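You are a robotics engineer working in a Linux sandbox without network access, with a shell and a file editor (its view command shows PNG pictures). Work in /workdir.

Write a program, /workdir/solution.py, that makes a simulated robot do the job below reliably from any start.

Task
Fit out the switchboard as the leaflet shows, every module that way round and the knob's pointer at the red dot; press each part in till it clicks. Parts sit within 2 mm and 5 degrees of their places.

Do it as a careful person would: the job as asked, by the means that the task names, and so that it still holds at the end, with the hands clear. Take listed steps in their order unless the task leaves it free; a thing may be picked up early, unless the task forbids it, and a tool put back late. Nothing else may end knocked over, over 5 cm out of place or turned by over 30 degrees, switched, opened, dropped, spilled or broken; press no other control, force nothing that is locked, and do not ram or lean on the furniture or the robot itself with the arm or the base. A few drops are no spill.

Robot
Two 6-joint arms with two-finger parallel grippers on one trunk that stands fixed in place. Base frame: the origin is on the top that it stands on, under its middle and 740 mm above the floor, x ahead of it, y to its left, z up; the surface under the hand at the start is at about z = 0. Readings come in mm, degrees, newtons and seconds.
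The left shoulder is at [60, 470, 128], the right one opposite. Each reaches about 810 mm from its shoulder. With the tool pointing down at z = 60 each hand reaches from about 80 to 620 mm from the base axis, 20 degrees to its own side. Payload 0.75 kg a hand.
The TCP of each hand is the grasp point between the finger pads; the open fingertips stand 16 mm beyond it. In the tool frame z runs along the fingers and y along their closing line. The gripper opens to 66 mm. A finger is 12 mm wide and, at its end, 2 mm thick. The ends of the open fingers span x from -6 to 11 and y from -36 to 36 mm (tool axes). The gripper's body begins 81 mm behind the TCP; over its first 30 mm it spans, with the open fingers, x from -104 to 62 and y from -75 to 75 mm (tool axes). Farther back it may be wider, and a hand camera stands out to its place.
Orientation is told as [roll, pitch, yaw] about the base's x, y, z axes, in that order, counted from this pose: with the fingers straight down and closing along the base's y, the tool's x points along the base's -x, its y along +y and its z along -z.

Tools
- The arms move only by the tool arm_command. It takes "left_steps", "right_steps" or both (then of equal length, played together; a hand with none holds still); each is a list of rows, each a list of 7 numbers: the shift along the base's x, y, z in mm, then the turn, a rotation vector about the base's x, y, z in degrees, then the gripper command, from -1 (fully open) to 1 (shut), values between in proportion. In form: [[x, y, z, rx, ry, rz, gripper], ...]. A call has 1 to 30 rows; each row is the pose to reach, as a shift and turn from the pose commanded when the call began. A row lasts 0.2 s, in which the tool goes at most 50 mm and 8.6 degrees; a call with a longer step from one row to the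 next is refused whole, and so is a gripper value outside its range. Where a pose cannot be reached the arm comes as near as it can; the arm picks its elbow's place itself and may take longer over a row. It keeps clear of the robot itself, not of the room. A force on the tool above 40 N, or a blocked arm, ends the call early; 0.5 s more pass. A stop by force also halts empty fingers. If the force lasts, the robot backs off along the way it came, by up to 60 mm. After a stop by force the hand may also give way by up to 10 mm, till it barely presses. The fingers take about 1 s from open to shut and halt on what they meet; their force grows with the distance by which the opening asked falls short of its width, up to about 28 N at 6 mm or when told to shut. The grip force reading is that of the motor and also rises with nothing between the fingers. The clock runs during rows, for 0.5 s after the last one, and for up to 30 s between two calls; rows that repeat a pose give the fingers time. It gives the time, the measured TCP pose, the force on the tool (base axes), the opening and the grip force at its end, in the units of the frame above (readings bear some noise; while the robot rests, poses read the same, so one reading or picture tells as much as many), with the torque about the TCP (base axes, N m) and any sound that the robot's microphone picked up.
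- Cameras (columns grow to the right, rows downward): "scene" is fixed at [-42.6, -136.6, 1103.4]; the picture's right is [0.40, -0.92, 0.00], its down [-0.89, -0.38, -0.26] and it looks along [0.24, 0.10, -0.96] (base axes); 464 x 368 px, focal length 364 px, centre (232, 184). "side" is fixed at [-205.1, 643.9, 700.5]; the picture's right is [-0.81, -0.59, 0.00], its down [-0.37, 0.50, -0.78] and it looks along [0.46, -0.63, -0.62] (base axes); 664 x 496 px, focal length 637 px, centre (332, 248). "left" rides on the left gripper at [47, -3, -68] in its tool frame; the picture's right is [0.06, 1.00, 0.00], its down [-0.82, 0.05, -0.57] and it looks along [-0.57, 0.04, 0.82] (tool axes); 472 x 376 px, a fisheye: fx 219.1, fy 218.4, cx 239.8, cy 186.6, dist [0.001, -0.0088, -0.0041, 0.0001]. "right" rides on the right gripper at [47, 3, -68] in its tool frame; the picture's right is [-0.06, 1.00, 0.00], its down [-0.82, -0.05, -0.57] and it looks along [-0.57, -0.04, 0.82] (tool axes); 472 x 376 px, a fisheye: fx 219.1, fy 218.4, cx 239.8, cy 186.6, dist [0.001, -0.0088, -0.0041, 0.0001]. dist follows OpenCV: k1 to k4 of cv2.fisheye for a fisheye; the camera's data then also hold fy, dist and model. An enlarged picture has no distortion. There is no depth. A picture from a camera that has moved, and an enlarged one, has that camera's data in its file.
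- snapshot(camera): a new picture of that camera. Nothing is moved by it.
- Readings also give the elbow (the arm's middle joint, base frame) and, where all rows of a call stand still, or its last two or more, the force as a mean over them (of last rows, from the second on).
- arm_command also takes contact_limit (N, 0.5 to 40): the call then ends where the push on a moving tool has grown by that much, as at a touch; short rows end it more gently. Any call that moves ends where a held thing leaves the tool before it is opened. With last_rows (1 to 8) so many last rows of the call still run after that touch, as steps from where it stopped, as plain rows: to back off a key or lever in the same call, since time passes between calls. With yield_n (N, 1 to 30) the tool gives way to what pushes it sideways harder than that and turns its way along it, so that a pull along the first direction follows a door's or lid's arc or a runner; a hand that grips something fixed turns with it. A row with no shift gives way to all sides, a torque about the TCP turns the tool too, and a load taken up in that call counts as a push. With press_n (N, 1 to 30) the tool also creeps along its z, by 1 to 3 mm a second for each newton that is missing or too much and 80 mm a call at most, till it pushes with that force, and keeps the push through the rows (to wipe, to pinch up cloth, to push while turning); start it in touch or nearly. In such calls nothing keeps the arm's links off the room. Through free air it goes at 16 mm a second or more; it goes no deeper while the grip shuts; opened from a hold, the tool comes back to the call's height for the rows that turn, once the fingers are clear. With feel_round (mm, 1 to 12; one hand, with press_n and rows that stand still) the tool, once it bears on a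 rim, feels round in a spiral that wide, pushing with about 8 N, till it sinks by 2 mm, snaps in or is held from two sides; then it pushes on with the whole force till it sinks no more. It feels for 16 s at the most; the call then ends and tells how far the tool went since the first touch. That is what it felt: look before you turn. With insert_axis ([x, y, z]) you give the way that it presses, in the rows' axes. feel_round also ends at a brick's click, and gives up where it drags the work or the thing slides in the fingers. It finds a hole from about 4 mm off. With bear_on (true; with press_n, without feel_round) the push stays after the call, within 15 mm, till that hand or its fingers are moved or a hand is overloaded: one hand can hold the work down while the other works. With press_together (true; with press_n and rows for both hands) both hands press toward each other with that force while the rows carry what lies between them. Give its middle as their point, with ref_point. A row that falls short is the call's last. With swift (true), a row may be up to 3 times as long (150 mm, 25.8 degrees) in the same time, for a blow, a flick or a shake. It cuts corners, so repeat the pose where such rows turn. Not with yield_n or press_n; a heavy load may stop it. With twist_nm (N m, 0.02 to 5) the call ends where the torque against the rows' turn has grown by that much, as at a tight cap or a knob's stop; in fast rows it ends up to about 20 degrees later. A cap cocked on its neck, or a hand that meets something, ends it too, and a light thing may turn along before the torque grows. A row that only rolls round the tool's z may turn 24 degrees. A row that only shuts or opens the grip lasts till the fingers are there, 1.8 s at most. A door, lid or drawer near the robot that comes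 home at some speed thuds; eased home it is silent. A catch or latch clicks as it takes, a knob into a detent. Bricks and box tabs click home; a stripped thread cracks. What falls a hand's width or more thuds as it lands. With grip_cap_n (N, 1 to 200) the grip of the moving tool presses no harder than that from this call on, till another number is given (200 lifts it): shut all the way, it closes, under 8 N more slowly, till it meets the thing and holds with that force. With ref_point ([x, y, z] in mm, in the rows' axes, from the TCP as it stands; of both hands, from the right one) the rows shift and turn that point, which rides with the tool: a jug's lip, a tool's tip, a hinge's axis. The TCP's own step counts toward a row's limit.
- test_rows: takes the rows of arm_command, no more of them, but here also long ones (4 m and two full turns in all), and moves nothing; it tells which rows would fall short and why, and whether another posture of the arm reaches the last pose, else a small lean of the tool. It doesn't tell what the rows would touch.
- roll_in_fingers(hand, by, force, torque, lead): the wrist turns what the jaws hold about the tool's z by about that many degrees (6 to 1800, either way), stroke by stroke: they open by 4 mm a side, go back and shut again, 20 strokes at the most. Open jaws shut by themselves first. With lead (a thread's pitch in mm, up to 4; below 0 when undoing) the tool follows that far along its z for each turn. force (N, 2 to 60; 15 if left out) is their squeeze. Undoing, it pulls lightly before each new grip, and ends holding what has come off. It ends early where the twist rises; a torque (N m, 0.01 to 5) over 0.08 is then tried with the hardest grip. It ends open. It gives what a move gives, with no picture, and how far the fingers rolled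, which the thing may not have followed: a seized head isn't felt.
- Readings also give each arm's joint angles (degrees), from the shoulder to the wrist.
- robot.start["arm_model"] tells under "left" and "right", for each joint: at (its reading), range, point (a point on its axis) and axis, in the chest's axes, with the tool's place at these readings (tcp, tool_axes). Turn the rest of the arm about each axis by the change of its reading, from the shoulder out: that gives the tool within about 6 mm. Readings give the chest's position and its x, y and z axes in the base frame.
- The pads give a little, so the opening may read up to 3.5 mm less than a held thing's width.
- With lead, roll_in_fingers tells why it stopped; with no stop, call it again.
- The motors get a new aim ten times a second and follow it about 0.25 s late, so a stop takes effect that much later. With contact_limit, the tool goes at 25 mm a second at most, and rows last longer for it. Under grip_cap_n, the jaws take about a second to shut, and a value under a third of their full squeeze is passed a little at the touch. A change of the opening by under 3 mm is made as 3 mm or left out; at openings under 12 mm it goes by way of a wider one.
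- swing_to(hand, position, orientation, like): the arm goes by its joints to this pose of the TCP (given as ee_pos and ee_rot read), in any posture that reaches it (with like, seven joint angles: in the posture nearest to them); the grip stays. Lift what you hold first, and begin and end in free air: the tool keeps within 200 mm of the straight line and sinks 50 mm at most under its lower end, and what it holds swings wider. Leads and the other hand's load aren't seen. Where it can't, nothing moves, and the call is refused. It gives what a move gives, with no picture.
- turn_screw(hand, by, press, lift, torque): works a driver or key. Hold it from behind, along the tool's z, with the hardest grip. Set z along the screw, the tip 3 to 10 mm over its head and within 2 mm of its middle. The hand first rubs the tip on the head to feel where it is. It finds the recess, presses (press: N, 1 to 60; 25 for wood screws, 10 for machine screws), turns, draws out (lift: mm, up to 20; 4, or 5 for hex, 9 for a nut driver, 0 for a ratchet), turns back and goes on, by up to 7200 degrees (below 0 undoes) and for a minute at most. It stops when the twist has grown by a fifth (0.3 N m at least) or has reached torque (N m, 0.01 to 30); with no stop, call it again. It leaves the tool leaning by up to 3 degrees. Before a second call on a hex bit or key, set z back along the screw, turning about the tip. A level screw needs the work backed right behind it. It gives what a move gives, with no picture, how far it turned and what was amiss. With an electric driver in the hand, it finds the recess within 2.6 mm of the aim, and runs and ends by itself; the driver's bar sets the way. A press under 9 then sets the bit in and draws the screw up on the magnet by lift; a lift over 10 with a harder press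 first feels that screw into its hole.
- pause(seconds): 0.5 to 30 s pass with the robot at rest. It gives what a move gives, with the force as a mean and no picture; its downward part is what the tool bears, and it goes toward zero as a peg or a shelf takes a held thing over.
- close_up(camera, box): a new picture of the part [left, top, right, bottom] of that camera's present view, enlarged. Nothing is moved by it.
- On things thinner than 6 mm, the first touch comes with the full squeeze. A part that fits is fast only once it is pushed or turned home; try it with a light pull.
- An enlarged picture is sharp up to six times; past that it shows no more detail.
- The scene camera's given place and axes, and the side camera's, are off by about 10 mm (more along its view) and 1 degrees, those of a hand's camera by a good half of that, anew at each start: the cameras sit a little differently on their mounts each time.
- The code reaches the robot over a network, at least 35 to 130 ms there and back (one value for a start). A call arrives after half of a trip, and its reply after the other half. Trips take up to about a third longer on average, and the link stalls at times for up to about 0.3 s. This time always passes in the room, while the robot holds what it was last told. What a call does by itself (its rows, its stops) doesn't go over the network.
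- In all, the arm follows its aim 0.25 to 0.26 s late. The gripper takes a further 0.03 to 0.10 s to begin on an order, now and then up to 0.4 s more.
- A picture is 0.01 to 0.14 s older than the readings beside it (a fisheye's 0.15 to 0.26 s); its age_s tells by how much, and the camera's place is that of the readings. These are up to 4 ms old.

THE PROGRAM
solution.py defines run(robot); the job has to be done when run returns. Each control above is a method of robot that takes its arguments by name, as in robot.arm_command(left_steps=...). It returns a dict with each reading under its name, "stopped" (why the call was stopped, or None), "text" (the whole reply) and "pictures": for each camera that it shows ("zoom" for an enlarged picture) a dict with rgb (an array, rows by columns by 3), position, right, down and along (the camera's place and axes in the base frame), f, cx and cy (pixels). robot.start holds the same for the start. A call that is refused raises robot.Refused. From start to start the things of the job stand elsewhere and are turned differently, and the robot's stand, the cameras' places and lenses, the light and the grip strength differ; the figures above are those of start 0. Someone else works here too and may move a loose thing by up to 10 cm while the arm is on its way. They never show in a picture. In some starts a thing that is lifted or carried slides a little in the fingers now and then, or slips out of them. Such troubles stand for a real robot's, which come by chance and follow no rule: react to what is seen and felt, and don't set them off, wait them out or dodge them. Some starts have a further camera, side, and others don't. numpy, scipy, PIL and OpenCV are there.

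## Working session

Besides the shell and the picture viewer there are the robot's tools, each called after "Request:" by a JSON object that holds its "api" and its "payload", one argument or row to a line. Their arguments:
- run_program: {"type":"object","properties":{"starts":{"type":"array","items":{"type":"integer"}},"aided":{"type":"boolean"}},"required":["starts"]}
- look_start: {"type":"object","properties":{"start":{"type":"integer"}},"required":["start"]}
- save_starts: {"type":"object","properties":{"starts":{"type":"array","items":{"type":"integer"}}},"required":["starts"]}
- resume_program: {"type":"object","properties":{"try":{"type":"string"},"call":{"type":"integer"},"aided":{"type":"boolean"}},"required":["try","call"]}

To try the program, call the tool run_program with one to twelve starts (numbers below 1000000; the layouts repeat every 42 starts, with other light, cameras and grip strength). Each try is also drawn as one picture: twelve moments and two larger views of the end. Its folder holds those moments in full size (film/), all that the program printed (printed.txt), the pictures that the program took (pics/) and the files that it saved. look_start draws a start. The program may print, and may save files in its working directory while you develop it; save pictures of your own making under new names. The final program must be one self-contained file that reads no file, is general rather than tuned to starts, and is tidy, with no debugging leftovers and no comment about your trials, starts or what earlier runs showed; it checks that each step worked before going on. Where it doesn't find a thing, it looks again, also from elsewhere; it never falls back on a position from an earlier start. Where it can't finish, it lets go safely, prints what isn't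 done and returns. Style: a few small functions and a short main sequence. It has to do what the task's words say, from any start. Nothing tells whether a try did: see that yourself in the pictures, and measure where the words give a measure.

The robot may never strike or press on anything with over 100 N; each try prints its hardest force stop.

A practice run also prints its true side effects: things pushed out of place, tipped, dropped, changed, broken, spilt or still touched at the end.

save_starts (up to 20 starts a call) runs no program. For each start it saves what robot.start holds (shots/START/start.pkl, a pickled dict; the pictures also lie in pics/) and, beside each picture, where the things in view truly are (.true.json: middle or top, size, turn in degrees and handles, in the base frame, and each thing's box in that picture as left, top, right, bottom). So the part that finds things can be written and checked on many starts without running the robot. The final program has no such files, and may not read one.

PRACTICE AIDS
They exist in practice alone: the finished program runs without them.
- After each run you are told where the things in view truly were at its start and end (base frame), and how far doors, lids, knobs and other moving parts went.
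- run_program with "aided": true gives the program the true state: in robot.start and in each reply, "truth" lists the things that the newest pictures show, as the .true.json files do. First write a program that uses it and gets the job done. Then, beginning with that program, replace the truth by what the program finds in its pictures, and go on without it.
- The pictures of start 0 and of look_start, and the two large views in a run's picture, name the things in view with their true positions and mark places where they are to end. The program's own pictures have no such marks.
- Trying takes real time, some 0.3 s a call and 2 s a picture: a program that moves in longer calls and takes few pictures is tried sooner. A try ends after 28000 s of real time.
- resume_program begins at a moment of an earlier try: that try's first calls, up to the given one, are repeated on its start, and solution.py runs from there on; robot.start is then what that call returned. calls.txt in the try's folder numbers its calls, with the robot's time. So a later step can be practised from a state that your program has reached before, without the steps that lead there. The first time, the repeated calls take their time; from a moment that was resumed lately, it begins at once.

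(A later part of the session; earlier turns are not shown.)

```bash
cd /workdir; cat src/a_base.py src/b_shape.py src/c_models.py
```

```text
import copy

import cv2
import numpy as np
from scipy.spatial import ConvexHull
from scipy.spatial.transform import Rotation

# ---------------------------------------------------------------- poses (4 x 4, mm and degrees)

X, Y, Z = np.eye(3)
SAME = np.eye(4)


def pose(at=(0, 0, 0), turn=(0, 0, 0)):
    T = np.eye(4)
    T[:3, :3] = cv2.Rodrigues(np.radians(np.array(turn, float)))[0]
    T[:3, 3] = at
    return T


def turned(axis, degrees):
    return pose(turn=np.multiply(axis, degrees))


def raised(T, height):
    return pose((0, 0, height)) @ T


def inv(T):
    return np.linalg.inv(T)


def carry(T, points):
    return np.asarray(points) @ T[:3, :3].T + T[:3, 3]


def norm(v):
    return np.linalg.norm(v, axis=-1)


def unit(v):
    return v / (norm(v)[..., None] + 1e-12)


def step(A, B):
    """Shift and turn, both in the outer axes, that bring pose A to pose B."""
    turn = Rotation.from_matrix(B[:3, :3] @ A[:3, :3].T).as_rotvec(degrees=True)
    return np.r_[B[:3, 3] - A[:3, 3], turn]


def stepped(T, d):
    """Pose T after the shift and turn d."""
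    return pose(T[:3, 3] + d[:3], d[3:6]) @ pose(-T[:3, 3]) @ T


def apart(A, B):
    """Distance and angle between two poses."""
    return norm(step(A, B).reshape(2, 3))


def between(A, B, shift, turn):
    """The poses that lead from A to B in steps no longer than these."""
    count = int(max(apart(A, B) / [shift, turn])) + 1
    return [stepped(A, step(A, B) * (k + 1) / count) for k in range(count)]


def heading(v):
    return np.degrees(np.arctan2(v[1], v[0]))


def lean(v):
    """Angle of a unit vector from straight up."""
    return np.degrees(np.arccos(np.clip(v[2], -1, 1)))


def solve(residuals, x, rounds=5):
    """Gauss-Newton: the x that makes the residuals small."""
    for _ in range(rounds):
        r = residuals(x)
        J = np.stack([(residuals(x + d) - r) / 1e-3 for d in 1e-3 * np.eye(len(x))], 1)
        x = x - np.linalg.lstsq(J, r, rcond=None)[0]
    return x


# ---------------------------------------------------------------- shapes made of convex pieces

TABLE, WHITE, GREY, DARK, BLACK, RED, BLUE, GOLD, WOOD, HOLE = range(10)
UPRIGHT = 10  # added to a stuff on faces that do not look up


class Piece:
    """The hull of some corners, rounded off by `bevel`, of one stuff."""

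    def __init__(self, stuff, corners, bevel=0.0, spacing=2.0):
        self.stuff, self.corners, self.bevel = stuff, np.array(corners, float), bevel
        hull = ConvexHull(self.corners)
        self.planes = np.unique(hull.equations.round(6) + 0.0, axis=0) - [0, 0, 0, bevel]
        rims = []
        for i, face in enumerate(hull.simplices):
            for k, j in enumerate(hull.neighbors[i]):
                n1, n2 = hull.equations[i, :3], hull.equations[j, :3]
                a, b = self.corners[np.delete(face, k)]
                length = np.linalg.norm(b - a)
                if i < j and n1 @ n2 < 0.9999 and length > 0.3:
                    count = int(np.ceil(length / spacing))
                    rims += [np.r_[a + (b - a) * (s + 0.5) / count, unit(b - a), n1, n2, bevel]
                             for s in range(count)]
        self.rims = np.array(rims)

    def moved(self, T):
        piece, R = copy.copy(self), T[:3, :3].T
        piece.corners, piece.planes = carry(T, self.corners), self.planes @ inv(T)
        piece.rims = np.hstack([carry(T, self.rims[:, :3]), *[self.rims[:, k:k + 3] @ R for k in (3, 6, 9)], self.rims[:, 12:]])
        return piece


def block(stuff, x, y, z, bevel=0.0, place=np.eye(4), spacing=2.0):
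    """A cuboid; each extent is a (low, high) pair or a size about zero."""
    ends = [np.array(e if np.ndim(e) else (-e / 2, e / 2)) + [bevel, -bevel] for e in (x, y, z)]
    corners = [(a, b, c) for a in ends[0] for b in ends[1] for c in ends[2]]
    return Piece(stuff, carry(place, corners), bevel, spacing)


def ring(radius, z, sides=32):
    around = np.linspace(0, 2 * np.pi, sides, endpoint=False)
    return np.c_[np.cos(around), np.sin(around), 0 * around] * radius * (1 + (np.pi / sides) ** 2 / 3) + z * Z


def drum(stuff, x, y, radius, z, sides=12):
    return Piece(stuff, np.vstack([ring(radius, h, sides) for h in z]) + [x, y, 0])


def film(z, layer=1):
    """The z extent of a mark printed on a face at height z."""
    return z, z + 0.02 * layer


class Shape:
    def __init__(self, *pieces):
        self.pieces = pieces
        self.stuffs = np.array([p.stuff for p in pieces])
        self.planes = np.vstack([p.planes for p in pieces]).astype(np.float32)
        self.firsts = np.cumsum([0] + [len(p.planes) for p in pieces[:-1]])
        self.rims = np.vstack([p.rims for p in pieces])
        self.owners = np.repeat(np.arange(len(pieces)), [len(p.rims) for p in pieces])
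        self.corners = np.vstack([p.corners for p in pieces])
        self.middle = (self.corners.min(0) + self.corners.max(0)) / 2
        self.radius = norm(self.corners - self.middle).max() + 2

    def hit(self, T, eye, rays):
        """For rays from `eye`, the distance to the shape at pose T and the stuff that is met."""
        eye, rays = carry(inv(T), eye), rays @ T[:3, :3]
        sight = self.middle - eye
        near = np.flatnonzero((rays @ sight) ** 2 > sight @ sight - self.radius ** 2)
        along = self.planes[:, :3] @ rays[near].T.astype(np.float32)
        t = -(self.planes @ np.r_[eye, 1].astype(np.float32))[:, None] / (along + np.float32(1e-12))
        enter = np.maximum.reduceat(np.where(along < 0, t, 0), self.firsts)
        enter[enter >= np.minimum.reduceat(np.where(along < 0, np.inf, t), self.firsts)] = np.inf
        depth, stuff = np.full(len(rays), np.inf), np.zeros(len(rays), int)
        upright = (self.planes[:, :3] @ T[2, :3] < 0.5)[(t == enter.min(0)).argmax(0)]
        depth[near], stuff[near] = enter.min(0), self.stuffs[enter.argmin(0)] + UPRIGHT * upright
        return depth, stuff


def stuff_along(things, eye, rays):
    """Distance and stuff of the nearest of `things`, (shape, pose) pairs, on each ray."""
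    depth, stuff = np.full(len(rays), np.inf), np.full(len(rays), TABLE)
    for shape, T in things:
        t, met = shape.hit(T, eye, rays)
        nearer = t < depth
        depth[nearer], stuff[nearer] = t[nearer], met[nearer]
    return depth, stuff


# ---------------------------------------------------------------- the parts

BODY, FACE = 19.84, 28.94  # where a module's cap begins and ends
DECK, ROW, PITCH = 40, 43, 22.5  # the box's height, its rows' distance from its middle, a narrow bay's width


def module(cap, units, *marks):
    return Shape(block(DARK, 22.62 * units - 4.6, 37.75, (0, BODY), 0.5),
                 block(cap, 22.62 * units - 0.1, 45.14, (BODY, FACE), 0.8), *marks)


def switch(cap, mark, corners=((5.2, 12.65), (5.2, 17.3))):
    rocker = pose(29.45 * Z, 4.1 * X)
    printed = [(s * x, y, z) for x, y in corners for s in (-1, 1) for z in film(1)]
    return module(cap, 1, block(cap, 15.2, 38.66, (-3, 1), 0.4, rocker), Piece(mark, carry(rocker, printed), spacing=1))


def empty_box():
    pieces = [block(WOOD, 240, 176, (-DECK, 0), 1.2, spacing=6)]
    for y, widths in ((ROW, (1, 1, 1, 1, 1, 1, 2)), (-ROW, (2, 1, 2, 1, 2))):
        ribs = PITCH * np.cumsum([-4, *widths])
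        pieces.append(block(GREY, 192, 50, film(0), place=pose(y * Y), spacing=4))
        pieces += [block(HOLE, (a + 1.6, b - 1.6), 38.8, film(0, 2), place=pose(y * Y), spacing=4)
                   for a, b in zip(ribs, ribs[1:])]
    return Shape(*pieces)


PIN_HOLES = [(0, 11.6, 4.15), (8.25, 0, 2.28), (-8.25, 0, 2.28), (9.56, -10.52, 3), (-9.56, -10.52, 3)]
DIAL = [carry(turned(Z, -50 * k), 18.42 * Y)[:2] for k in range(5)]
SHAPES = dict(
    light=switch(WHITE, RED),
    power=switch(RED, WHITE),
    bell=switch(BLUE, WHITE, [(0.5, -2.4), (3.3, -5), (5.2, -13.1)]),
    socket=module(WHITE, 2, *[drum(BLACK, *hole, film(FACE)) for hole in PIN_HOLES]),
    fuse=module(BLACK, 2, block(WHITE, 31.4, (-17.96, 2.78), (FACE - 2, FACE + 1), 0.5),
                drum(RED, 0, 13.66, 4.15, film(FACE))),
    regulator=module(GREY, 2, drum(RED, *DIAL[0], 1.9, film(FACE)), drum(GREY, 0, 0, 3, (FACE, 40)),
                     *[drum(BLACK, *dot, 1.15, film(FACE), 8) for dot in DIAL[1:]]),
    knob=Shape(Piece(WHITE, [*ring(14.08, 0), *ring(12.82, 15.9), *ring(11.92, 17)]),
               block(RED, 2.2, (2.03, 11.6), (16, 17.25), spacing=0.7)),
    frame=Shape(*[block(GOLD, 206, y, (0, 8), 0.6, spacing=4) for y in ((-29.4, -23.5), (23.5, 29.4))],
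                *[block(GOLD, x, 58.8, (0, 8), 0.6) for x in ((-103, -91), (91, 103))]),
    box=empty_box(),
    leaflet=Shape(block(WHITE, (0, 1), 420, (0, 297), place=turned(Y, 30), spacing=8)),
    finger=Shape(Piece(BLACK, [(s * x, y, z) for s in (-1, 1) for x, ys, z in (
        (5.05, (0, 1.6), 16), (17.8, (3.25, 13.9), -30), (28, (3, 24), -70)) for y in ys], spacing=1)))
```

```bash
cd /workdir; cat src/d_view.py src/e_kin.py src/f_arm.py
```

```text
# ---------------------------------------------------------------- pictures

TABLE_RGB = np.array([100, 130, 95.])
# Per stuff: mean and spread of (log brightness, greenness, warmth).
COLOURS = np.array([
    [0.00, 0.26, 0.05, 0.35, 0.07, 0.10],
    [0.55, 0.01, 0.10, 0.33, 0.05, 0.12],
    [0.20, 0.00, 0.05, 0.38, 0.05, 0.10],
    [-0.40, 0.00, 0.08, 0.42, 0.05, 0.12],
    [-1.10, 0.01, 0.10, 0.50, 0.07, 0.15],
    [-0.20, -0.60, 1.30, 0.45, 0.25, 0.40],
    [-0.20, 0.05, -0.90, 0.45, 0.15, 0.35],
    [0.35, 0.20, 0.75, 0.35, 0.10, 0.25],
    [-0.40, -0.12, 0.75, 0.50, 0.12, 0.30],
    [-0.90, -0.04, 0.30, 0.55, 0.09, 0.35]], np.float32)
COLOURS = np.r_[COLOURS, COLOURS + np.float32([-0.42, 0.05, 0.05, 0.12, 0.015, 0.02])]


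def tint(rgb):
    r, g, b = np.moveaxis(np.log(rgb + 12), -1, 0)
    return np.stack([np.log((rgb.mean(-1) + 12) / 120), g - (r + b) / 2, r - b], -1)


def misfit(tints, stuff):
    """How badly colours suit a stuff, as a squared distance."""
    return (((tints - COLOURS[stuff, :3]) / COLOURS[stuff, 3:]) ** 2).sum(-1)


def suits(tints, stuff):
    return 1 / (1 + (misfit(tints, stuff) / 7) ** 2)


class View:
    """A picture, balanced on the table's green, and its camera's pose T."""

    def __init__(self, picture, gain=None):
        self.f = np.array([picture['f'], picture.get('fy', picture['f'])])
        self.centre = np.array([picture['cx'], picture['cy']]) - 0.5
        self.dist = picture.get('dist')
        self.T = pose(picture['position'])
        self.T[:3, :3] = Rotation.from_matrix(np.c_[picture['right'], picture['down'], picture['along']]).as_matrix()
        rgb = picture['rgb'].astype(np.float32)
        few = rgb[::4, ::4].reshape(-1, 3)
        green = few[(few[:, 1] ** 2 > 1.35 * few[:, 0] * few[:, 2]) & (few[:, 1] > few.max(1) - 1) & (few[:, 1] > 40)]
        self.gain = TABLE_RGB / np.median(green, 0) if gain is None and len(green) > 50 else gain
        self.rgb = rgb * np.float32(1 if self.gain is None else self.gain)
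        self.size = np.array(rgb.shape[1::-1])

    def bent(self, angle):
        return angle * np.polyval([*self.dist[::-1], 1], angle ** 2)

    def pixels(self, points):
        p = carry(inv(self.T), points)
        if self.dist is None:
            return p[..., :2] / np.maximum(p[..., 2:], 1e-3) * self.f + self.centre
        angle = np.arctan2(np.linalg.norm(p[..., :2], axis=-1, keepdims=True), p[..., 2:])
        return unit(p[..., :2]) * self.bent(np.minimum(angle, 1.5)) * self.f + self.centre

    def rays(self, pixels):
        p = (pixels - self.centre) / self.f
        if self.dist is None:
            return unit(np.c_[p, np.ones(len(p))]) @ self.T[:3, :3].T
        angles = np.linspace(0, 1.5, 200)
        angle = np.interp(np.linalg.norm(p, axis=1), self.bent(angles), angles)
        return np.c_[unit(p) * np.sin(angle)[:, None], np.cos(angle)] @ self.T[:3, :3].T

    def spots(self, pixels, height):
        """Where the pixels' rays come down to a height."""
        rays = self.rays(np.atleast_2d(pixels))
        return self.T[:3, 3] + rays * (height - self.T[2, 3]) / np.minimum(rays[:, 2:], -0.02)

    def shows(self, pixels, margin=3):
        inside = ((pixels > margin) & (pixels < self.size - 1 - margin)).all(-1)
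        if self.dist is not None:
            inside &= np.linalg.norm((pixels - self.centre) / self.f, axis=-1) < 1.02
        return inside

    def colours(self, pixels):
        return cv2.remap(self.rgb, pixels.astype(np.float32), None, cv2.INTER_LINEAR,
                         borderMode=cv2.BORDER_REPLICATE)


# ---------------------------------------------------------------- fitting a shape's outlines to a picture

def outline(view, shape, T, others):
    """Visible points of the shape's outlines: place, outward image normal, stuff inside and outside."""
    eye, rims = view.T[:3, 3], shape.rims
    sight = unit(rims[:, :3] - carry(inv(T), eye))
    out = unit(np.cross(rims[:, 3:6], sight))
    out *= np.sign(((rims[:, 6:9] + rims[:, 9:12]) * out).sum(1))[:, None]
    points = rims[:, :3] + out * rims[:, 12:]
    pixels = view.pixels(carry(T, points))
    keep = ((rims[:, 6:9] * sight).sum(1) * (rims[:, 9:12] * sight).sum(1) < 0) & view.shows(pixels)
    index = np.flatnonzero(keep)
    points, pixels, inner = points[keep], pixels[keep], shape.stuffs[shape.owners[keep]]
    along = unit(view.pixels(carry(T, points + 0.1 * rims[keep, 3:6])) - pixels)
    normal = np.c_[along[:, 1], -along[:, 0]]
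    normal *= np.sign(((view.pixels(carry(T, points + 0.1 * out[keep])) - pixels) * normal).sum(1))[:, None]
    distance = np.linalg.norm(carry(T, points) - eye, axis=1)
    span = (1.5 + 0.3 * view.f[0] / distance)[:, None]
    rays = view.rays(np.vstack([pixels - span * normal, pixels + span * normal]))
    depth, stuff = (a.reshape(2, -1) for a in stuff_along([(shape, T)] + others, eye, rays))
    slack = 1.5 + 6 * span[:, 0] * distance / view.f[0]
    seen = (stuff[0] % UPRIGHT == inner) & (stuff[1] % UPRIGHT != inner) & (depth.min(0) > distance - slack)
    return index[seen], points[seen], pixels[seen], normal[seen], *stuff[:, seen]


def edges(view, pixels, normal, inner, outer, reach):
    """How far along each normal the wanted change of colour lies, and how clear it is (0 to 1)."""
    s = np.arange(-reach - 3, reach + 4)
    line = pixels[:, None] + s[:, None] * normal[:, None]
    aside = 1.2 * np.c_[normal[:, 1], -normal[:, 0]][:, None]
    rgb = sum(view.colours(line + k * aside) for k in (-1, 0, 1)) / 3
    tints = tint(rgb)
    own, other = suits(tints, inner[:, None]), suits(tints, outer[:, None])
    slope = np.linalg.norm(rgb[:, 2:] - rgb[:, :-2], axis=2)
    before, here, after = slope[:, 1:-3], slope[:, 2:-2], slope[:, 3:-1]
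    clear = here / (here + 12) * own[:, :-6] * np.maximum(other, 0.5 * (1 - own))[:, 6:]
    clear *= (here >= before) & (here >= after)
    rows, best = np.arange(len(pixels)), (clear * np.exp(-(s[3:-3] / reach) ** 2)).argmax(1)
    a, b, c = before[rows, best], here[rows, best], after[rows, best]
    return s[3:-3][best] + np.clip((a - c) / (2 * (a + c - 2 * b) - 1e-6), -0.5, 0.5), clear[rows, best]


def fit(views, shape, T, others=(), sigma=(20, 20, 20, 10, 10, 10), reaches=(16, 10, 6, 4, 3), start=None):
    """The pose near T (spread `sigma`) whose outlines lie on the edges, and the share of them that do."""
    wanted, sigma, share = T, np.array(sigma, float), 0.0
    T = T if start is None else start
    for reach in reaches:
        found = []
        for view in views:
            _, points, pixels, normal, inner, outer = outline(view, shape, T, list(others))
            if len(points):
                off, clear = edges(view, pixels, normal, inner, outer, reach)
                found.append((view, points, pixels + off[:, None] * normal, normal, clear))
        if sum(len(f[1]) for f in found) < 15:
            return T, 0.0
        clear = np.concatenate([f[4] for f in found])

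        def gaps(T):
            return np.concatenate([((v.pixels(carry(T, p)) - u) * n).sum(1) for v, p, u, n, _ in found])

        gap = gaps(T)
        J = np.stack([(gaps(stepped(T, 0.01 * d)) - gap) / 0.01 for d in np.eye(6)], 1)
        d, prior = np.zeros(6), step(wanted, T)
        for soft in np.geomspace(reach, max(0.6, reach / 6), 6):
            w = clear / (1 + ((gap + J @ d) / soft) ** 2) ** 2 / (2 * soft) ** 2
            d = -np.linalg.solve(J.T @ (J * w[:, None]) + np.diag(sigma ** -2), J.T @ (w * gap) + prior / sigma ** 2)
        T = stepped(T, d)
        share = np.mean(np.minimum(1, clear / 0.2) * (np.abs(gap + J @ d) < 1.8))
    return T, share


def sweep(view, guesses, others, reach, grain):
    """Slide each (shape, pose) guess by up to `reach` mm; gives the area that speaks for it, and its pose."""
    eye, play = view.T[:3, 3], int(reach / grain)
    corners = np.vstack([carry(T, shape.corners) for shape, T in guesses])
    stride = grain * view.f[0] / norm(corners.mean(0) - eye)
    pixels = np.clip(view.pixels(corners), -300, view.size + 300)
    low, high = pixels.min(0) - (play + 3) * stride, pixels.max(0) + (play + 4) * stride
    grid = np.stack(np.meshgrid(*[np.arange(a, b, stride) for a, b in zip(low, high)]), -1)
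    rays = view.rays(grid.reshape(-1, 2)).reshape(*grid.shape[:2], 3)
    depth, behind = (a.reshape(grid.shape[:2]) for a in stuff_along(others, eye, rays.reshape(-1, 3)))
    hidden = (behind != TABLE) & (eye[2] + np.minimum(depth, 1e4) * rays[..., 2] > corners[:, 2].max())
    tints = tint(sum(view.colours(grid + stride * np.array(d)) for d in ((.1, .3), (.3, -.1), (-.1, -.3), (-.3, .1))) / 4)
    shown, ground = np.float32(view.shows(grid, 0) & ~hidden), suits(tints, behind)
    votes = [shown * (ground - 1) / 2] + [shown * (suits(tints, stuff) - ground) for stuff in range(1, len(COLOURS))]
    inner = rays[play:len(rays) - play, play:rays.shape[1] - play]
    results = []
    for shape, T in guesses:
        drawn = stuff_along([(shape, T)], eye, inner.reshape(-1, 3))[1].reshape(inner.shape[:2])
        near = cv2.dilate(np.uint8(drawn), np.ones((5, 5))) > 0
        total = sum(cv2.matchTemplate(votes[s], np.float32(near & (drawn == s)), cv2.TM_CCORR) for s in np.unique(drawn))
        row, column = np.unravel_index(total.argmax(), total.shape)
        middle = carry(T, shape.middle)
        there = view.spots(view.pixels(middle) + stride * np.array([column - play, row - play]), middle[2])[0]
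        results.append((total.max() * grain ** 2, pose(there - middle) @ T if play else T))
    return results


def lock(views, shape, T, others, sigma, good, tries=12, reaches=(24, 16, 10, 6, 4, 3, 3)):
    """Like fit, but begun from several sides until the share is `good`."""
    best, dice = (T, 0.0), np.random.default_rng(0)
    for k in range(tries):
        start = stepped(best[0] if k % 2 else T, dice.normal(0, sigma) * 0.4 * (k > 0))
        best = max(best, fit(views, shape, T, others, sigma, reaches, start), key=lambda found: found[1])
        if best[1] > good:
            break
    return best


# ---------------------------------------------------------------- an arm's joints

SIDES = dict(left=1, right=-1)
DOWN = np.diag([-1., 1, -1, 1])
AXES = np.array([Z, Y, Y, X, Y, X])
UPPER, FORE, HAND = np.array([59.55, 0, 300]), 300, 199.7
LINKS = [SAME, pose(UPPER, -90 * Y), pose(FORE * X), SAME, SAME, pose(HAND * X, 90 * Y)]
MASSES = [(1, 0.8, UPPER / 2), (2, 0.6, 130 * X), (2, 0.2, FORE * X), (4, 0.7, 90 * X)]
GIVE = np.array([0.2, 0.2, 0.12, 0.7, 0.35, 0.7])  # degrees per N m


def shoulder(side):
    return np.array([60, 470 * SIDES[side], 128.])


def chain(side, q):
    """The frames of the six joints at the angles q, and the tool's."""
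    frames, T = [], pose(shoulder(side))
    for axis, angle, link in zip(AXES, q, LINKS):
        frames.append(T @ turned(axis, angle))
        T = frames[-1] @ link
    return np.array(frames + [T])


def tool_at(side, q):
    return chain(side, q)[6]


def angles(side, T):
    """Joint angles for one tool pose or many; the elbow's is 0 beyond the reach."""
    wrist = T[..., :3, 3] - HAND * T[..., :3, 2] - shoulder(side)
    out, up, far, upper = norm(wrist[..., :2]), wrist[..., 2], norm(wrist), norm(UPPER)
    waist = np.arctan2(wrist[..., 1], wrist[..., 0])
    rise = np.arctan2(out, up) - np.arccos(np.minimum(1, (upper ** 2 + far ** 2 - FORE ** 2) / (2 * upper * far)))
    dip = np.arctan2(upper * np.cos(rise) - up, out - upper * np.sin(rise))
    fore = Rotation.from_euler('ZY', np.stack([waist, dip], -1)).as_matrix()
    M = fore.swapaxes(-1, -2) @ T[..., :3, :3] @ LINKS[5][:3, :3].T
    rise -= np.arctan2(UPPER[0], UPPER[2])
    return np.degrees(np.stack([waist, rise, (dip - rise + np.pi / 2) * (far < upper + FORE),
                                np.arctan2(M[..., 1, 0], -M[..., 2, 0]), np.arccos(np.clip(M[..., 0, 0], -1, 1)),
                                np.arctan2(M[..., 0, 1], M[..., 0, 2])], -1))


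def torques(side, q, push=(0, 0, 0), weight=1):
    """What the arm's weight and a force on the tool put on each joint (N m)."""
    frames = chain(side, q)
    loads = [(j, carry(frames[j], at), -9.8 * mass * weight * Z) for j, mass, at in MASSES] + [(5, frames[6, :3, 3], push)]
    axes = np.einsum('jab,jb->ja', frames[:6, :3, :3], AXES)
    return sum((np.cross(at - frames[:6, :3, 3], force) * axes).sum(1) * (np.arange(6) <= j) for j, at, force in loads) / 1000


def within(q, elbow):
    """Whether joint angles are well inside their ranges, with the elbow bent at least so far."""
    return ((q > [-150, -95, elbow, -110, 14, -166]) & (q < [150, 68, 170, 110, 121, 166])).all(-1)


# ---------------------------------------------------------------- cameras and arms

class Miss(Exception):
    """A step did not work."""


class Camera:
    """Takes pictures; `mend` brings the place that is told for it to its true place."""

    def __init__(self, robot, name):
        self.robot, self.name, self.mend, self.wide = robot, name, SAME, None

    def view(self, picture, gain=None):
        view = View(picture, gain)
        view.T = self.mend @ view.T
        return view

    def look(self):
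        self.wide = self.view(self.robot.snapshot(camera=self.name)['pictures'][self.name])
        return self.wide

    def zoom(self, points, margin):
        """An enlarged picture of the points, with a margin in mm."""
        pixels = self.wide.pixels(points)
        margin *= self.wide.f[0] / norm(points.mean(0) - self.wide.T[:3, 3])
        box = np.clip([pixels.min(0) - margin, pixels.max(0) + margin], 0, self.wide.size).astype(int)
        if (box[1] - box[0]).min() < 12:
            return self.wide
        return self.view(self.robot.close_up(camera=self.name, box=box.ravel().tolist())['pictures']['zoom'], self.wide.gain)


class Arm(Camera):
    """One arm. Its angles q and tool pose T are the readings with the joints' offsets taken out."""

    def __init__(self, robot, side):
        super().__init__(robot, side)
        self.offsets, self.mount, self.bias = np.zeros(6), SAME, np.zeros(3)
        self.opening, self.part, self.hold, self.width, self.snaps = 66, None, None, 0, 0
        self.read(robot.start)
        camera = View(robot.start['pictures'][side]).T
        self.bias = camera[:3, 3] - carry(self.told, (47, -2.8 * SIDES[side], -68.5))
        self.read(robot.start)
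        self.lens, self.aimed = inv(self.told) @ camera, self.aim(self.readings, 0)

    def read(self, reply):
        turn = Rotation.from_euler('xyz', reply[self.name + '_ee_rot'], degrees=True).as_rotvec(degrees=True)
        self.told, self.load = pose(reply[self.name + '_ee_pos'] + self.bias, turn) @ DOWN, reply[self.name + '_force'][2]
        self.readings, self.gap = angles(self.name, self.told), reply[self.name + '_finger_gap']
        self.snaps += any(sound in str(reply.get('heard')) for sound in ('snap', 'click'))
        self.reply = reply  #dev
        self.adjust(self.offsets, self.mount)

    def adjust(self, offsets, mount):
        self.offsets, self.mount, self.q = offsets, mount, self.readings + offsets
        self.T = tool_at(self.name, self.q)
        self.mend = self.T @ mount @ inv(self.told)

    def fingers(self):
        return [(SHAPES['finger'], self.T @ turned(Z, a) @ pose(Y * self.gap / 2)) for a in (0, 180)]

    def friction(self, q):
        """By how much each joint's aim has to lead it (degrees)."""
        return np.array([0.14, 0.48 + 0.072 * abs(torques(self.name, q)[1]), 0.38, 0.13, 0.19, 0.2])

    def aim(self, q, lead, push=0):
        return q + lead - GIVE * torques(self.name, q, push * Z)

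    def rows(self, way):
        return {self.name + '_steps': [[*map(float, step(way[0], T)), float(1 - self.opening / 33)] for T in way[1:]]}

    def reaches(self, path):
        """Whether the robot would follow a path of joint angles."""
        some = np.array(path)[np.linspace(0, len(path) - 1, min(30, len(path))).astype(int)] - self.offsets
        way = [tool_at(self.name, q) for q in (self.aimed, *[self.aim(q, 0) for q in some])]
        return 'every row is in reach' in self.robot.test_rows(**self.rows(way))['text']

    def send(self, poses, **options):
        """Command the way from the first of the poses through the others; True if nothing stopped it."""
        way = [poses[0]]
        for A, B in zip(poses, poses[1:]):
            way += between(A, B, 45, 8)
        while len(way) > 1:
            count = next((k for k, T in enumerate(way[:30]) if apart(way[0], T)[1] > 150), min(30, len(way) - 1))
            reply = self.robot.arm_command(**self.rows(way[:count + 1]), **options)
            self.read(reply)
            if reply['stopped'] or 'out of reach' in reply['text']:
                note('   STOP', self.name, self.T[:3, 3], reply['stopped'], self.gap)  #dev
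                self.aimed = self.readings if reply['stopped'] else self.aim(self.readings, 0)
                return False
            way = way[count:]
        return True

    def play(self, path, push=0, **options):
        """Run the joints through the path, easing off; their aims lead them by sag, friction and a downward push."""
        began = q = self.readings
        band, aims = self.friction(q), [self.aimed]
        lead = np.clip(self.aimed - self.aim(q, 0), -band, band)
        path = np.array([self.q, *path]) - self.offsets
        for goal in [*path[1:-1], *[path[-1] + (path[-2] - path[-1]) * rest for rest in (0.5, 0.2, 0.05, 0)]]:
            band = self.friction(goal)
            q, lead = goal, np.clip(lead + 25 * (goal - q), -band, band)
            aims.append(self.aim(q, lead, push))
        if not self.send([tool_at(self.name, a) for a in aims], **options):
            return False
        self.aimed = aims[-1]
        if not push:
            left = np.clip(self.aimed - self.aim(self.readings, 0), -band, band)
            self.aimed = self.aim(self.readings, np.where(np.abs(self.readings - began) > 0.15, lead, left))
        return True

    def straight(self, T):
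        """The joints' path of a straight move to the pose T."""
        path = angles(self.name, np.array(between(self.T, T, 30, 7)))
        if not within(path, 16).all():
            raise Miss('out of reach')
        return path

    def line(self, T, **options):
        return self.play(self.straight(T), **options)

    def lift(self, height):
        self.send([SAME, pose(height * Z)])
        self.aimed = self.aim(self.readings, 0)

    def grip(self, opening):
        self.opening = opening
        self.send([SAME, SAME])
```

```bash
cd /workdir; cat src/g_find.py src/h_plan.py
```

```text
# ---------------------------------------------------------------- finding things

NARROW, WIDE = ('light', 'power', 'bell'), ('socket', 'fuse', 'regulator')
SMALL = NARROW + WIDE + ('knob',)
CELL, CORNER = 3, np.array([-240, -720])
GRID = CORNER + CELL * np.indices((360, 480)).transpose(1, 2, 0)


def cells(points):
    """Where points fall on the table's grid."""
    index = np.clip(((points[..., :2] - CORNER) / CELL + 0.5).astype(int), 0, np.array(GRID.shape[:2]) - 1)
    return index[..., 0], index[..., 1]


def disc(radius):
    return cv2.getStructuringElement(cv2.MORPH_ELLIPSE, (2 * round(radius / CELL) + 1,) * 2)


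def from_above(view, height):
    """The picture's tints on the table's grid, and where the picture shows it."""
    points = np.dstack([GRID, np.full(GRID.shape[:2], height)])
    pixels, sight = view.pixels(points), unit(view.T[:3, 3] - points)
    return tint(view.colours(pixels)), view.shows(pixels, 0) & (sight[..., 2] > 0.45)


def rests(kind):
    """The ways in which a part can lie, about the origin; upright first."""
    tilts = [0 * X] + dict(frame=[], box=[], knob=[180 * X, 90 * Y, -90 * Y]).get(
        kind, [83.6 * Y, -83.6 * Y, 78.5 * X, -78.5 * X, 180 * X])
    return [settled(kind, pose(turn=tilt) @ pose(-SHAPES[kind].middle)) for tilt in tilts]


def lowest(kind, T):
    return min(carry(T, p.corners)[:, 2].min() - p.bevel for p in SHAPES[kind].pieces)


def settled(kind, T, along=Z):
    """A pose that is about on the table, slid along a line till it rests there."""
    low = lowest(kind, T)
    return pose(-along * low / along[2]) @ T if low < (0 if kind == 'frame' else 12) else T


def lying(kinds, spot, ways=3, turns=range(0, 360, 15)):
    """Guesses, (kind, pose), of parts lying at a spot."""
    return [(kind, pose(spot, a * Z) @ rest) for kind in kinds for rest in RESTS[kind][:ways] for a in turns]


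def twins(kind, T):
    """The kinds and poses that have the same outline."""
    kinds, turns = (NARROW, 2) if kind in NARROW else (WIDE, 4) if kind in WIDE else ([kind], dict(knob=24, box=2).get(kind, 1))
    return [(k, T @ turned(Z, 360 * n / turns)) for k in kinds for n in range(turns)]


def ranked(view, guesses, others, reach, grain):
    """The guesses, slid to where they suit the picture, the best first: (score, kind, pose)."""
    found = sweep(view, [(SHAPES[kind], T) for kind, T in guesses], others, reach, grain)
    return sorted([(score, kind, T) for (score, T), (kind, _) in zip(found, guesses)], key=lambda f: -f[0])


def marks_seen(view, kind, T, others):
    """The share of the outlines of a part's marks that the picture shows."""
    index, _, *points = outline(view, SHAPES[kind], T, others)
    mark = SHAPES[kind].owners[index] > (kind != 'knob')
    if not mark.any():
        return 0
    slack = 1 + 0.5 * view.f[0] / norm(T[:3, 3] - view.T[:3, 3])
    off, clear = edges(view, *(a[mark] for a in points), int(slack) + 3)
    return (np.minimum(1, clear / 0.2) * (np.abs(off) < slack)).sum() / (mark.sum() + 8)


def recognise(view, guesses, others, reach, sigma, grain=2.0, tries=5):
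    """The kind and pose that the picture shows best, and the share of its outlines that are seen."""
    results, tried = [], []
    for _, kind, T in ranked(view, guesses, others, reach, grain):
        if any(kind == k and apart(T, other)[1] < 25 for k, other in tried):
            continue
        T, _ = lock([view], SHAPES[kind], T, others, sigma, 0.8, 3, (32, 20, 12, 8, 5))
        tried += [(k, twin) for k, twin in twins(kind, T) if k == 'knob' or abs(twin[:3, 0] @ T[:3, 0]) > 0.9]
        alike = [(k, *fit([view], SHAPES[k], twin, others, sigma, (8, 4, 3))) for k, twin in twins(kind, T)]
        areas = np.maximum([area for area, _ in sweep(view, [(SHAPES[k], twin) for k, twin, _ in alike], others, 0, grain / 3)], 1)
        merits = areas / areas.max() + [share + 1.5 * marks_seen(view, k, twin, others) for k, twin, share in alike]
        kind, T, share = alike[merits.argmax()]
        share *= min(1, 2 * areas.max() / SHAPES[kind].radius ** 2)
        results.append((areas.max() * share ** 2, kind, T, share))
        if len(results) == tries or share > 0.85:
            break
    return max(results, key=lambda r: r[0])[1:]


def paint(canvas, points, value):
    cv2.fillConvexPoly(canvas, cv2.convexHull(np.int32(np.c_[cells(points)[::-1]])), float(value))


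def green_cells(view, height=0):
    tints, seen = from_above(view, height)
    return cv2.morphologyEx(np.uint8(seen & (suits(tints, TABLE) > 0.5)), cv2.MORPH_OPEN, disc(3))


def lumps(view, known, taken, least):
    """Spots where something of a part's size lies, off the known things and the taken cells; bright ones first."""
    (tints, seen), green = from_above(view, 15), green_cells(view, 15)
    table, taken = np.zeros_like(green), np.uint8(taken)
    paint(table, GRID[green > 0], 1)
    for shape, T in known:
        for piece in shape.pieces:
            paint(taken, view.spots(view.pixels(carry(T, piece.corners)), 15), 1)
    solid = cv2.morphologyEx(table & np.uint8(seen) & ~green & ~cv2.dilate(taken, disc(6)), cv2.MORPH_OPEN, disc(6))
    solid &= ~cv2.morphologyEx(solid, cv2.MORPH_OPEN, disc(39))
    bright = np.isin(np.argmin([misfit(tints, stuff) for stuff in range(UPRIGHT)], 0), (WHITE, GREY, RED, BLUE))
    amount = cv2.GaussianBlur(np.float32(solid) * (0.2 + bright), (0, 0), 10 / CELL)
    peaks = (amount > least) & (amount == cv2.dilate(amount, disc(18))) & (cv2.blur(np.float32(green), (31, 31)) > 0.2)
    return [np.r_[spot, 0] for spot in GRID[peaks][np.argsort(-amount[peaks])]]


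RESTS = {kind: rests(kind) for kind in SMALL + ('frame', 'box')}


# ---------------------------------------------------------------- planning

HOVER = 45
MARGINS, CROWDING = (3, 6, 12, 21), (np.inf, 3, 1.2, 0.4)  # the cost of passing things by less than each margin
FEET = Shape(drum(BLACK, 0, 0, 57, (0, 58)), *[piece for y in (470, -470) for piece in (
    drum(BLACK, 60, y, 110, (0, 60), 24), drum(BLACK, 60, y, 60, (0, 120)), drum(BLACK, 60, y, 44, (0, 230)),
    block(BLACK, (-140, 60), (y - 60, y + 60), (0, 102)))])
STAND = Shape(*[block(WHITE, (0.577 * z - 17, 180), 430, (0, z)) for z in range(20, 281, 20)])
LEANS = [0, 180] + [s * a for a in (*range(7, 71, 7), 84, 98, 112, 119, 126, 133, 140, 160) for s in (1, -1)]


def relief(things):
    """The height of the things over each cell of the table."""
    ground = np.zeros(GRID.shape[:2], np.float32)
    for corners in sorted((carry(T, p.corners) for shape, T in things for p in shape.pieces), key=lambda c: c[:, 2].max()):
        paint(ground, corners, corners[:, 2].max())
    return ground


def hand_points(opening):
    """Points on the hand, in the tool's frame, each with the clearance that it needs."""
    fingers = [(x * (5.5 + 0.28 * back), s * (opening / 2 + y * (2 + 0.28 * back)), 16 - back, 0.5 + back / 8)
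               for back in (0, 8, 16, 25, 35, 46, 58, 70) for x in np.linspace(-1, 1, 3 + back // 20)
               for y in (0, 1) for s in (-1, 1)]
    rail, motor = (-24, 18, 75, -81, -105), (-107, -35, 20, -100, -130)
    camera, wrist = (30, 59, 12, -58, -95), (-27, 27, 27, -150, -210)
    body = [(x, y, z, 8) for low, high, wide, *ends in (rail, motor, camera, wrist) for z in ends
            for x in np.linspace(low, high, (high - low) // 20 + 1) for y in np.linspace(-wide, wide, wide // 10 + 1)]
    return np.array(fingers + body, np.float32)


def sunk(ground, tools, points):
    """How far the hand is too low at each tool pose; infinitely so where it meets the camera's leaning mast."""
    depths = []
    for some in np.array_split(np.float32(tools), len(tools) // 1000 + 1):
        at = points[:, :3] @ some[:, :3, :3].swapaxes(1, 2) + some[:, None, :3, 3]
        mast = np.hypot(at[..., 0] - 13 + 0.43 * np.maximum(at[..., 2] - 77, 0), at[..., 1]).min(1)
        depths.append(np.where(mast < 34, np.inf, (ground[(..., *cells(at))] + points[:, 3] - at[..., 2]).max(-1)))
    return np.concatenate(depths, -1)


def grasps(kind):
    """The ways to hold a part: the tool's pose in the part's frame, and the width between the fingers."""
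    body, cap = (np.ptp(p.corners, axis=0) + 2 * p.bevel for p in SHAPES[kind].pieces[:2])
    if kind == 'frame':
        ways = [(pose((x, 0, 6)), a, 58.8) for x in (0, 30, -30) for a in LEANS if abs(a) < 25]
    elif kind == 'knob':
        ways = [(pose(Z * (11 if abs(a) < 60 else 8.5), turn * Z), a, 26) for turn in range(0, 180, 30) for a in LEANS]
    else:
        ways = [(pose(24.5 * Z, turn * Z), a, cap[k]) if abs(a) < 100 else (pose(9 * Z, turn * Z), a, body[k])
                for turn, k in ((0, 1), (90, 0)) for a in LEANS]
    if kind in NARROW:
        ways += [(pose((0, y, 15), 90 * X), s * a, 30) for y in (0, 11, -11) for s in (1, -1) for a in range(48, 133, 7)]
    return [(pinch @ turned(Y, a) @ pose(11.5 * Z, flip * Z) @ DOWN, width) for pinch, a, width in ways for flip in (0, 180)]


def opening_for(width):
    return min(66, width + 14)


def strain(side, tools):
    """How awkward tool poses are for an arm; infinite where it can't come down to them."""
    q, above = angles(side, tools), angles(side, raised(tools, HOVER + 15))
    wrist = tools[:, :3, 3] - HAND * tools[:, :3, 2]
    fine = within(q, 36) & within(above, 24) & (np.abs(q[:, 5]) < 155) & ((wrist[:, 0] > 65) | (wrist[:, 1] * SIDES[side] > 80))
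    excess = np.c_[(75 - q[:, 2]) / 20, (q[:, 2] - 135) / 20, (np.abs(q[:, 5]) - 110) / 50, (40 - q[:, 4]) / 15, np.abs(q[:, 3]) / 90]
    return np.where(fine, (np.maximum(excess, 0) ** 2).sum(1), np.inf)


def efforts(job, grounds, poses, ways):
    """The cost of holding a part at each of its poses, by each arm, in each way."""
    tools = np.array(poses)[:, None] @ np.array([grasp for grasp, _ in ways])
    widths = np.array([width for _, width in ways])
    cost = np.full((len(poses), 2, len(ways)), np.inf)
    for width in set(widths):
        n, g = np.nonzero((widths == width) & (tools[..., 2, 2] < -0.63) & (np.abs(tools[..., 2, 1]) < 0.5))
        if len(n):
            strains = np.stack([strain(side, tools[n, g]) for side in SIDES], 1)
            n, g, strains = (a[np.isfinite(strains.min(1))] for a in (n, g, strains))
            some = tools[n, g]
            extra = np.where(sunk(grounds, some, hand_points(opening_for(width))).T < 0, 0, CROWDING[:len(grounds)]).sum(1)
            free = np.isfinite(extra)
            extra[free] += np.where(sunk(grounds[0], raised(some[free], HOVER + 10), hand_points(66)) < 0, 0, np.inf)
            extra += (lean(-some[:, :3, 2].T) / 30) ** 2 + (some[:, 2, 1] / 0.25) ** 2
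            for T in job.failed:
                extra += 6 * ((norm(some[:, :2, 3] - T[:2, 3]) < 12) & ((some[:, :3, :3] * T[:3, :3]).sum((1, 2)) > 2.9))
            cost[n, :, g] = strains + extra[:, None]
    return cost


def free_spots(job, part):
    """Spots of bare table with room for the part."""
    bare = job.bare & np.uint8(job.ground(12, part) == 0)
    room = cv2.distanceTransform(bare, cv2.DIST_L2, 5)[::13, ::13] * CELL
    spots = GRID[::13, ::13][room > SHAPES[part.kind].radius + 6]
    reach = np.min([norm(spots - shoulder(side)[:2]) for side in SIDES], 0)
    return [np.r_[spot, 0] for spot in spots[(reach < 600) & (spots[:, 0] > 40) & (np.abs(spots[:, 1]) < 420)]]


def route(job, part, goal, holder=None, regrip=False):
    """The first move of the cheapest chain, by way of the table, to the goal: arm, grasp, width and where to."""
    ways = grasps(part.kind) + ([(inv(holder.hold), holder.gap)] if holder else [])
    grounds, tools = np.array([job.ground(margin, part) for margin in MARGINS]), np.array([grasp for grasp, _ in ways])
    start = efforts(job, grounds, [settled(part.kind, part.T)], ways)[0]
    finish = efforts(job, grounds[:1], [raised(goal, 6)], ways)[0]
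    fitting = (tools[:, 2, 2] < -0.88) & ((np.abs(tools[:, 1, 1]) > 0.95) | (part.kind == 'knob'))
    finish += np.where(fitting, 20 * (1 + tools[:, 2, 2]) + np.abs(tools[:, 0, 3]) / 20, np.inf)
    for a, arm in enumerate(job.arms):
        start[a] += [min(1, max(apart(arm.T, raised(part.T @ grasp, HOVER)) / [100, 40])) for grasp in tools]
    if holder:
        start[:] = np.inf
        start[job.arms.index(holder), -1] = 0
        finish[:, -1] += 100 * regrip
    onward, stops = finish, []
    for count, enough in ((1, 5), (3, 23), (6, 1e9)):
        if (start + onward).min() <= start.min() + enough:
            break
        stops = np.array([T for spot in free_spots(job, part) for _, T in lying([part.kind], spot, count, range(0, 360, 30))]).reshape(-1, 4, 4)
        if not len(stops):
            break
        stopping = efforts(job, grounds[:3], stops, ways)
        far = (norm(stops[:, :3, 3] - part.T[:3, 3]) + norm(stops[:, :3, 3] - goal[:3, 3])) / 400
        for _ in range(4):
            later = stopping + ((stopping + onward).min((1, 2)) + 3 + far)[:, None, None]
            onward = np.minimum(finish, later.min(0))
    a, g = np.unravel_index((start + onward).argmin(), start.shape)
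    if not np.isfinite(start[a, g] + onward[a, g]):
        raise Miss('no way to bring it')
    note('  route', part.kind, job.arms[a].name, 'cost', start[a, g].round(1), onward[a, g].round(1), 'lean', lean(-tools[g][:3, 2]).round(), 'direct' if finish[a, g] <= onward[a, g] else stops[later[:, a, g].argmin()][:3, 3])  #dev
    return job.arms[a], *ways[g], None if finish[a, g] <= onward[a, g] else stops[later[:, a, g].argmin()]


def travel(job, arm, T):
    """Go over everything to the pose T, coming down on it."""
    ground, points = np.maximum(job.ground(12), 42), hand_points(max(arm.gap, arm.opening))
    if arm.part:
        rims = carry(arm.hold, SHAPES[arm.part.kind].rims[::5, :3])
        points = np.r_[points, np.c_[rims, np.zeros(len(rims))]]
    start, end, job.goal, refusals = arm.q, angles(arm.name, T), T, 0
    for attempt in range(150):
        detour = start + (end - start) * np.sort(job.dice.random((2, 6)), 0) + job.dice.normal(0, [8, 12, 20, 12, 12, 25], (2, 6)) * min(1, attempt / 30 + refusals / 6)
        corners, path = [start, *detour[:2 * (attempt > 0)], end], [start]
        for a, b in zip(corners, corners[1:]):
            tools = [tool_at(arm.name, q) for q in np.linspace(a, b, 13)]
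            count = int(12 * max(max(apart(A, B) / [40, 7.3]) for A, B in zip(tools, tools[1:]))) + 1
            path += list(np.linspace(a, b, count + 1)[1:])
        tools = np.array([tool_at(arm.name, q) for q in path])
        need = np.pad(np.clip(np.r_[sunk(ground, tools[:1], points[-1:]), sunk(ground, tools[1:], points)] + 22 - attempt / 12, 10, 200), 1)
        tools[:, 2, 3] += np.max([need[:-2], need[1:-1], need[2:]], 0)
        path = angles(arm.name, tools)
        if within(path[1:], 18).all() and sunk(ground, tools[1:], points).max() < 0:
            if refusals < 25 and not arm.reaches([*path, end]):
                refusals += 1
                note('   refused way', arm.name, attempt)  #dev
                continue
            if not arm.play([*path, end]) or apart(arm.T, T)[0] > 25:
                raise Miss('stopped on the way')
            return
    raise Miss('no free way')


def park(job, but=None):
    for arm in job.arms:
        T = pose((330, 560 * SIDES[arm.name], 230), 18 * SIDES[arm.name] * Z) @ DOWN
        if arm is not but and apart(arm.T, T)[0] > 30:
            travel(job, arm, T)


def lookouts(job, arm, point, count):
    """Unlike poses from which the hand's camera sees a point."""
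    tools = []
    for _ in range(2500):
        T = pose(turn=np.r_[job.dice.uniform(-28, 28, 2), 0]) @ turned(Z, job.dice.uniform(-180, 180)) @ DOWN
        camera = T @ arm.lens
        sight = unit(camera[:3, 2] - 0.15 * camera[:3, 1] + job.dice.normal(0, 0.15, 3))
        tools.append(pose(point - sight * job.dice.uniform(150, 300) - camera[:3, 3]) @ T)
    tools = np.array(tools)
    ground = cv2.dilate(np.maximum(job.ground(3), 42), disc(30))
    tools = tools[(strain(arm.name, tools) < 3.5) & (sunk(ground, tools, hand_points(66)) < -50)]
    tools = tools[np.argsort(norm(tools[:, :3, 3] - point))[:max(60, len(tools) // 2)]]
    if not len(tools):
        return []
    q = angles(arm.name, tools) / [10, 15, 25, 15, 15, 60]
    picks = [norm(q - q.mean(0)).argmin()]
    while len(picks) < count:
        picks.append(np.min([norm(q - q[p]) for p in picks], 0).argmax())
    return tools[sorted(picks, key=lambda p: q[p, 5])]


def visit(job, spot):
    """Take a picture of a spot with a hand; gives that arm, or None if neither gets there."""
    for arm in sorted(job.arms, key=lambda arm: norm(shoulder(arm.name) - spot)):
        for T in lookouts(job, arm, spot, 1):
            park(job, arm)
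            arm.opening = 66
            travel(job, arm, T)
            arm.look()
            return arm
```

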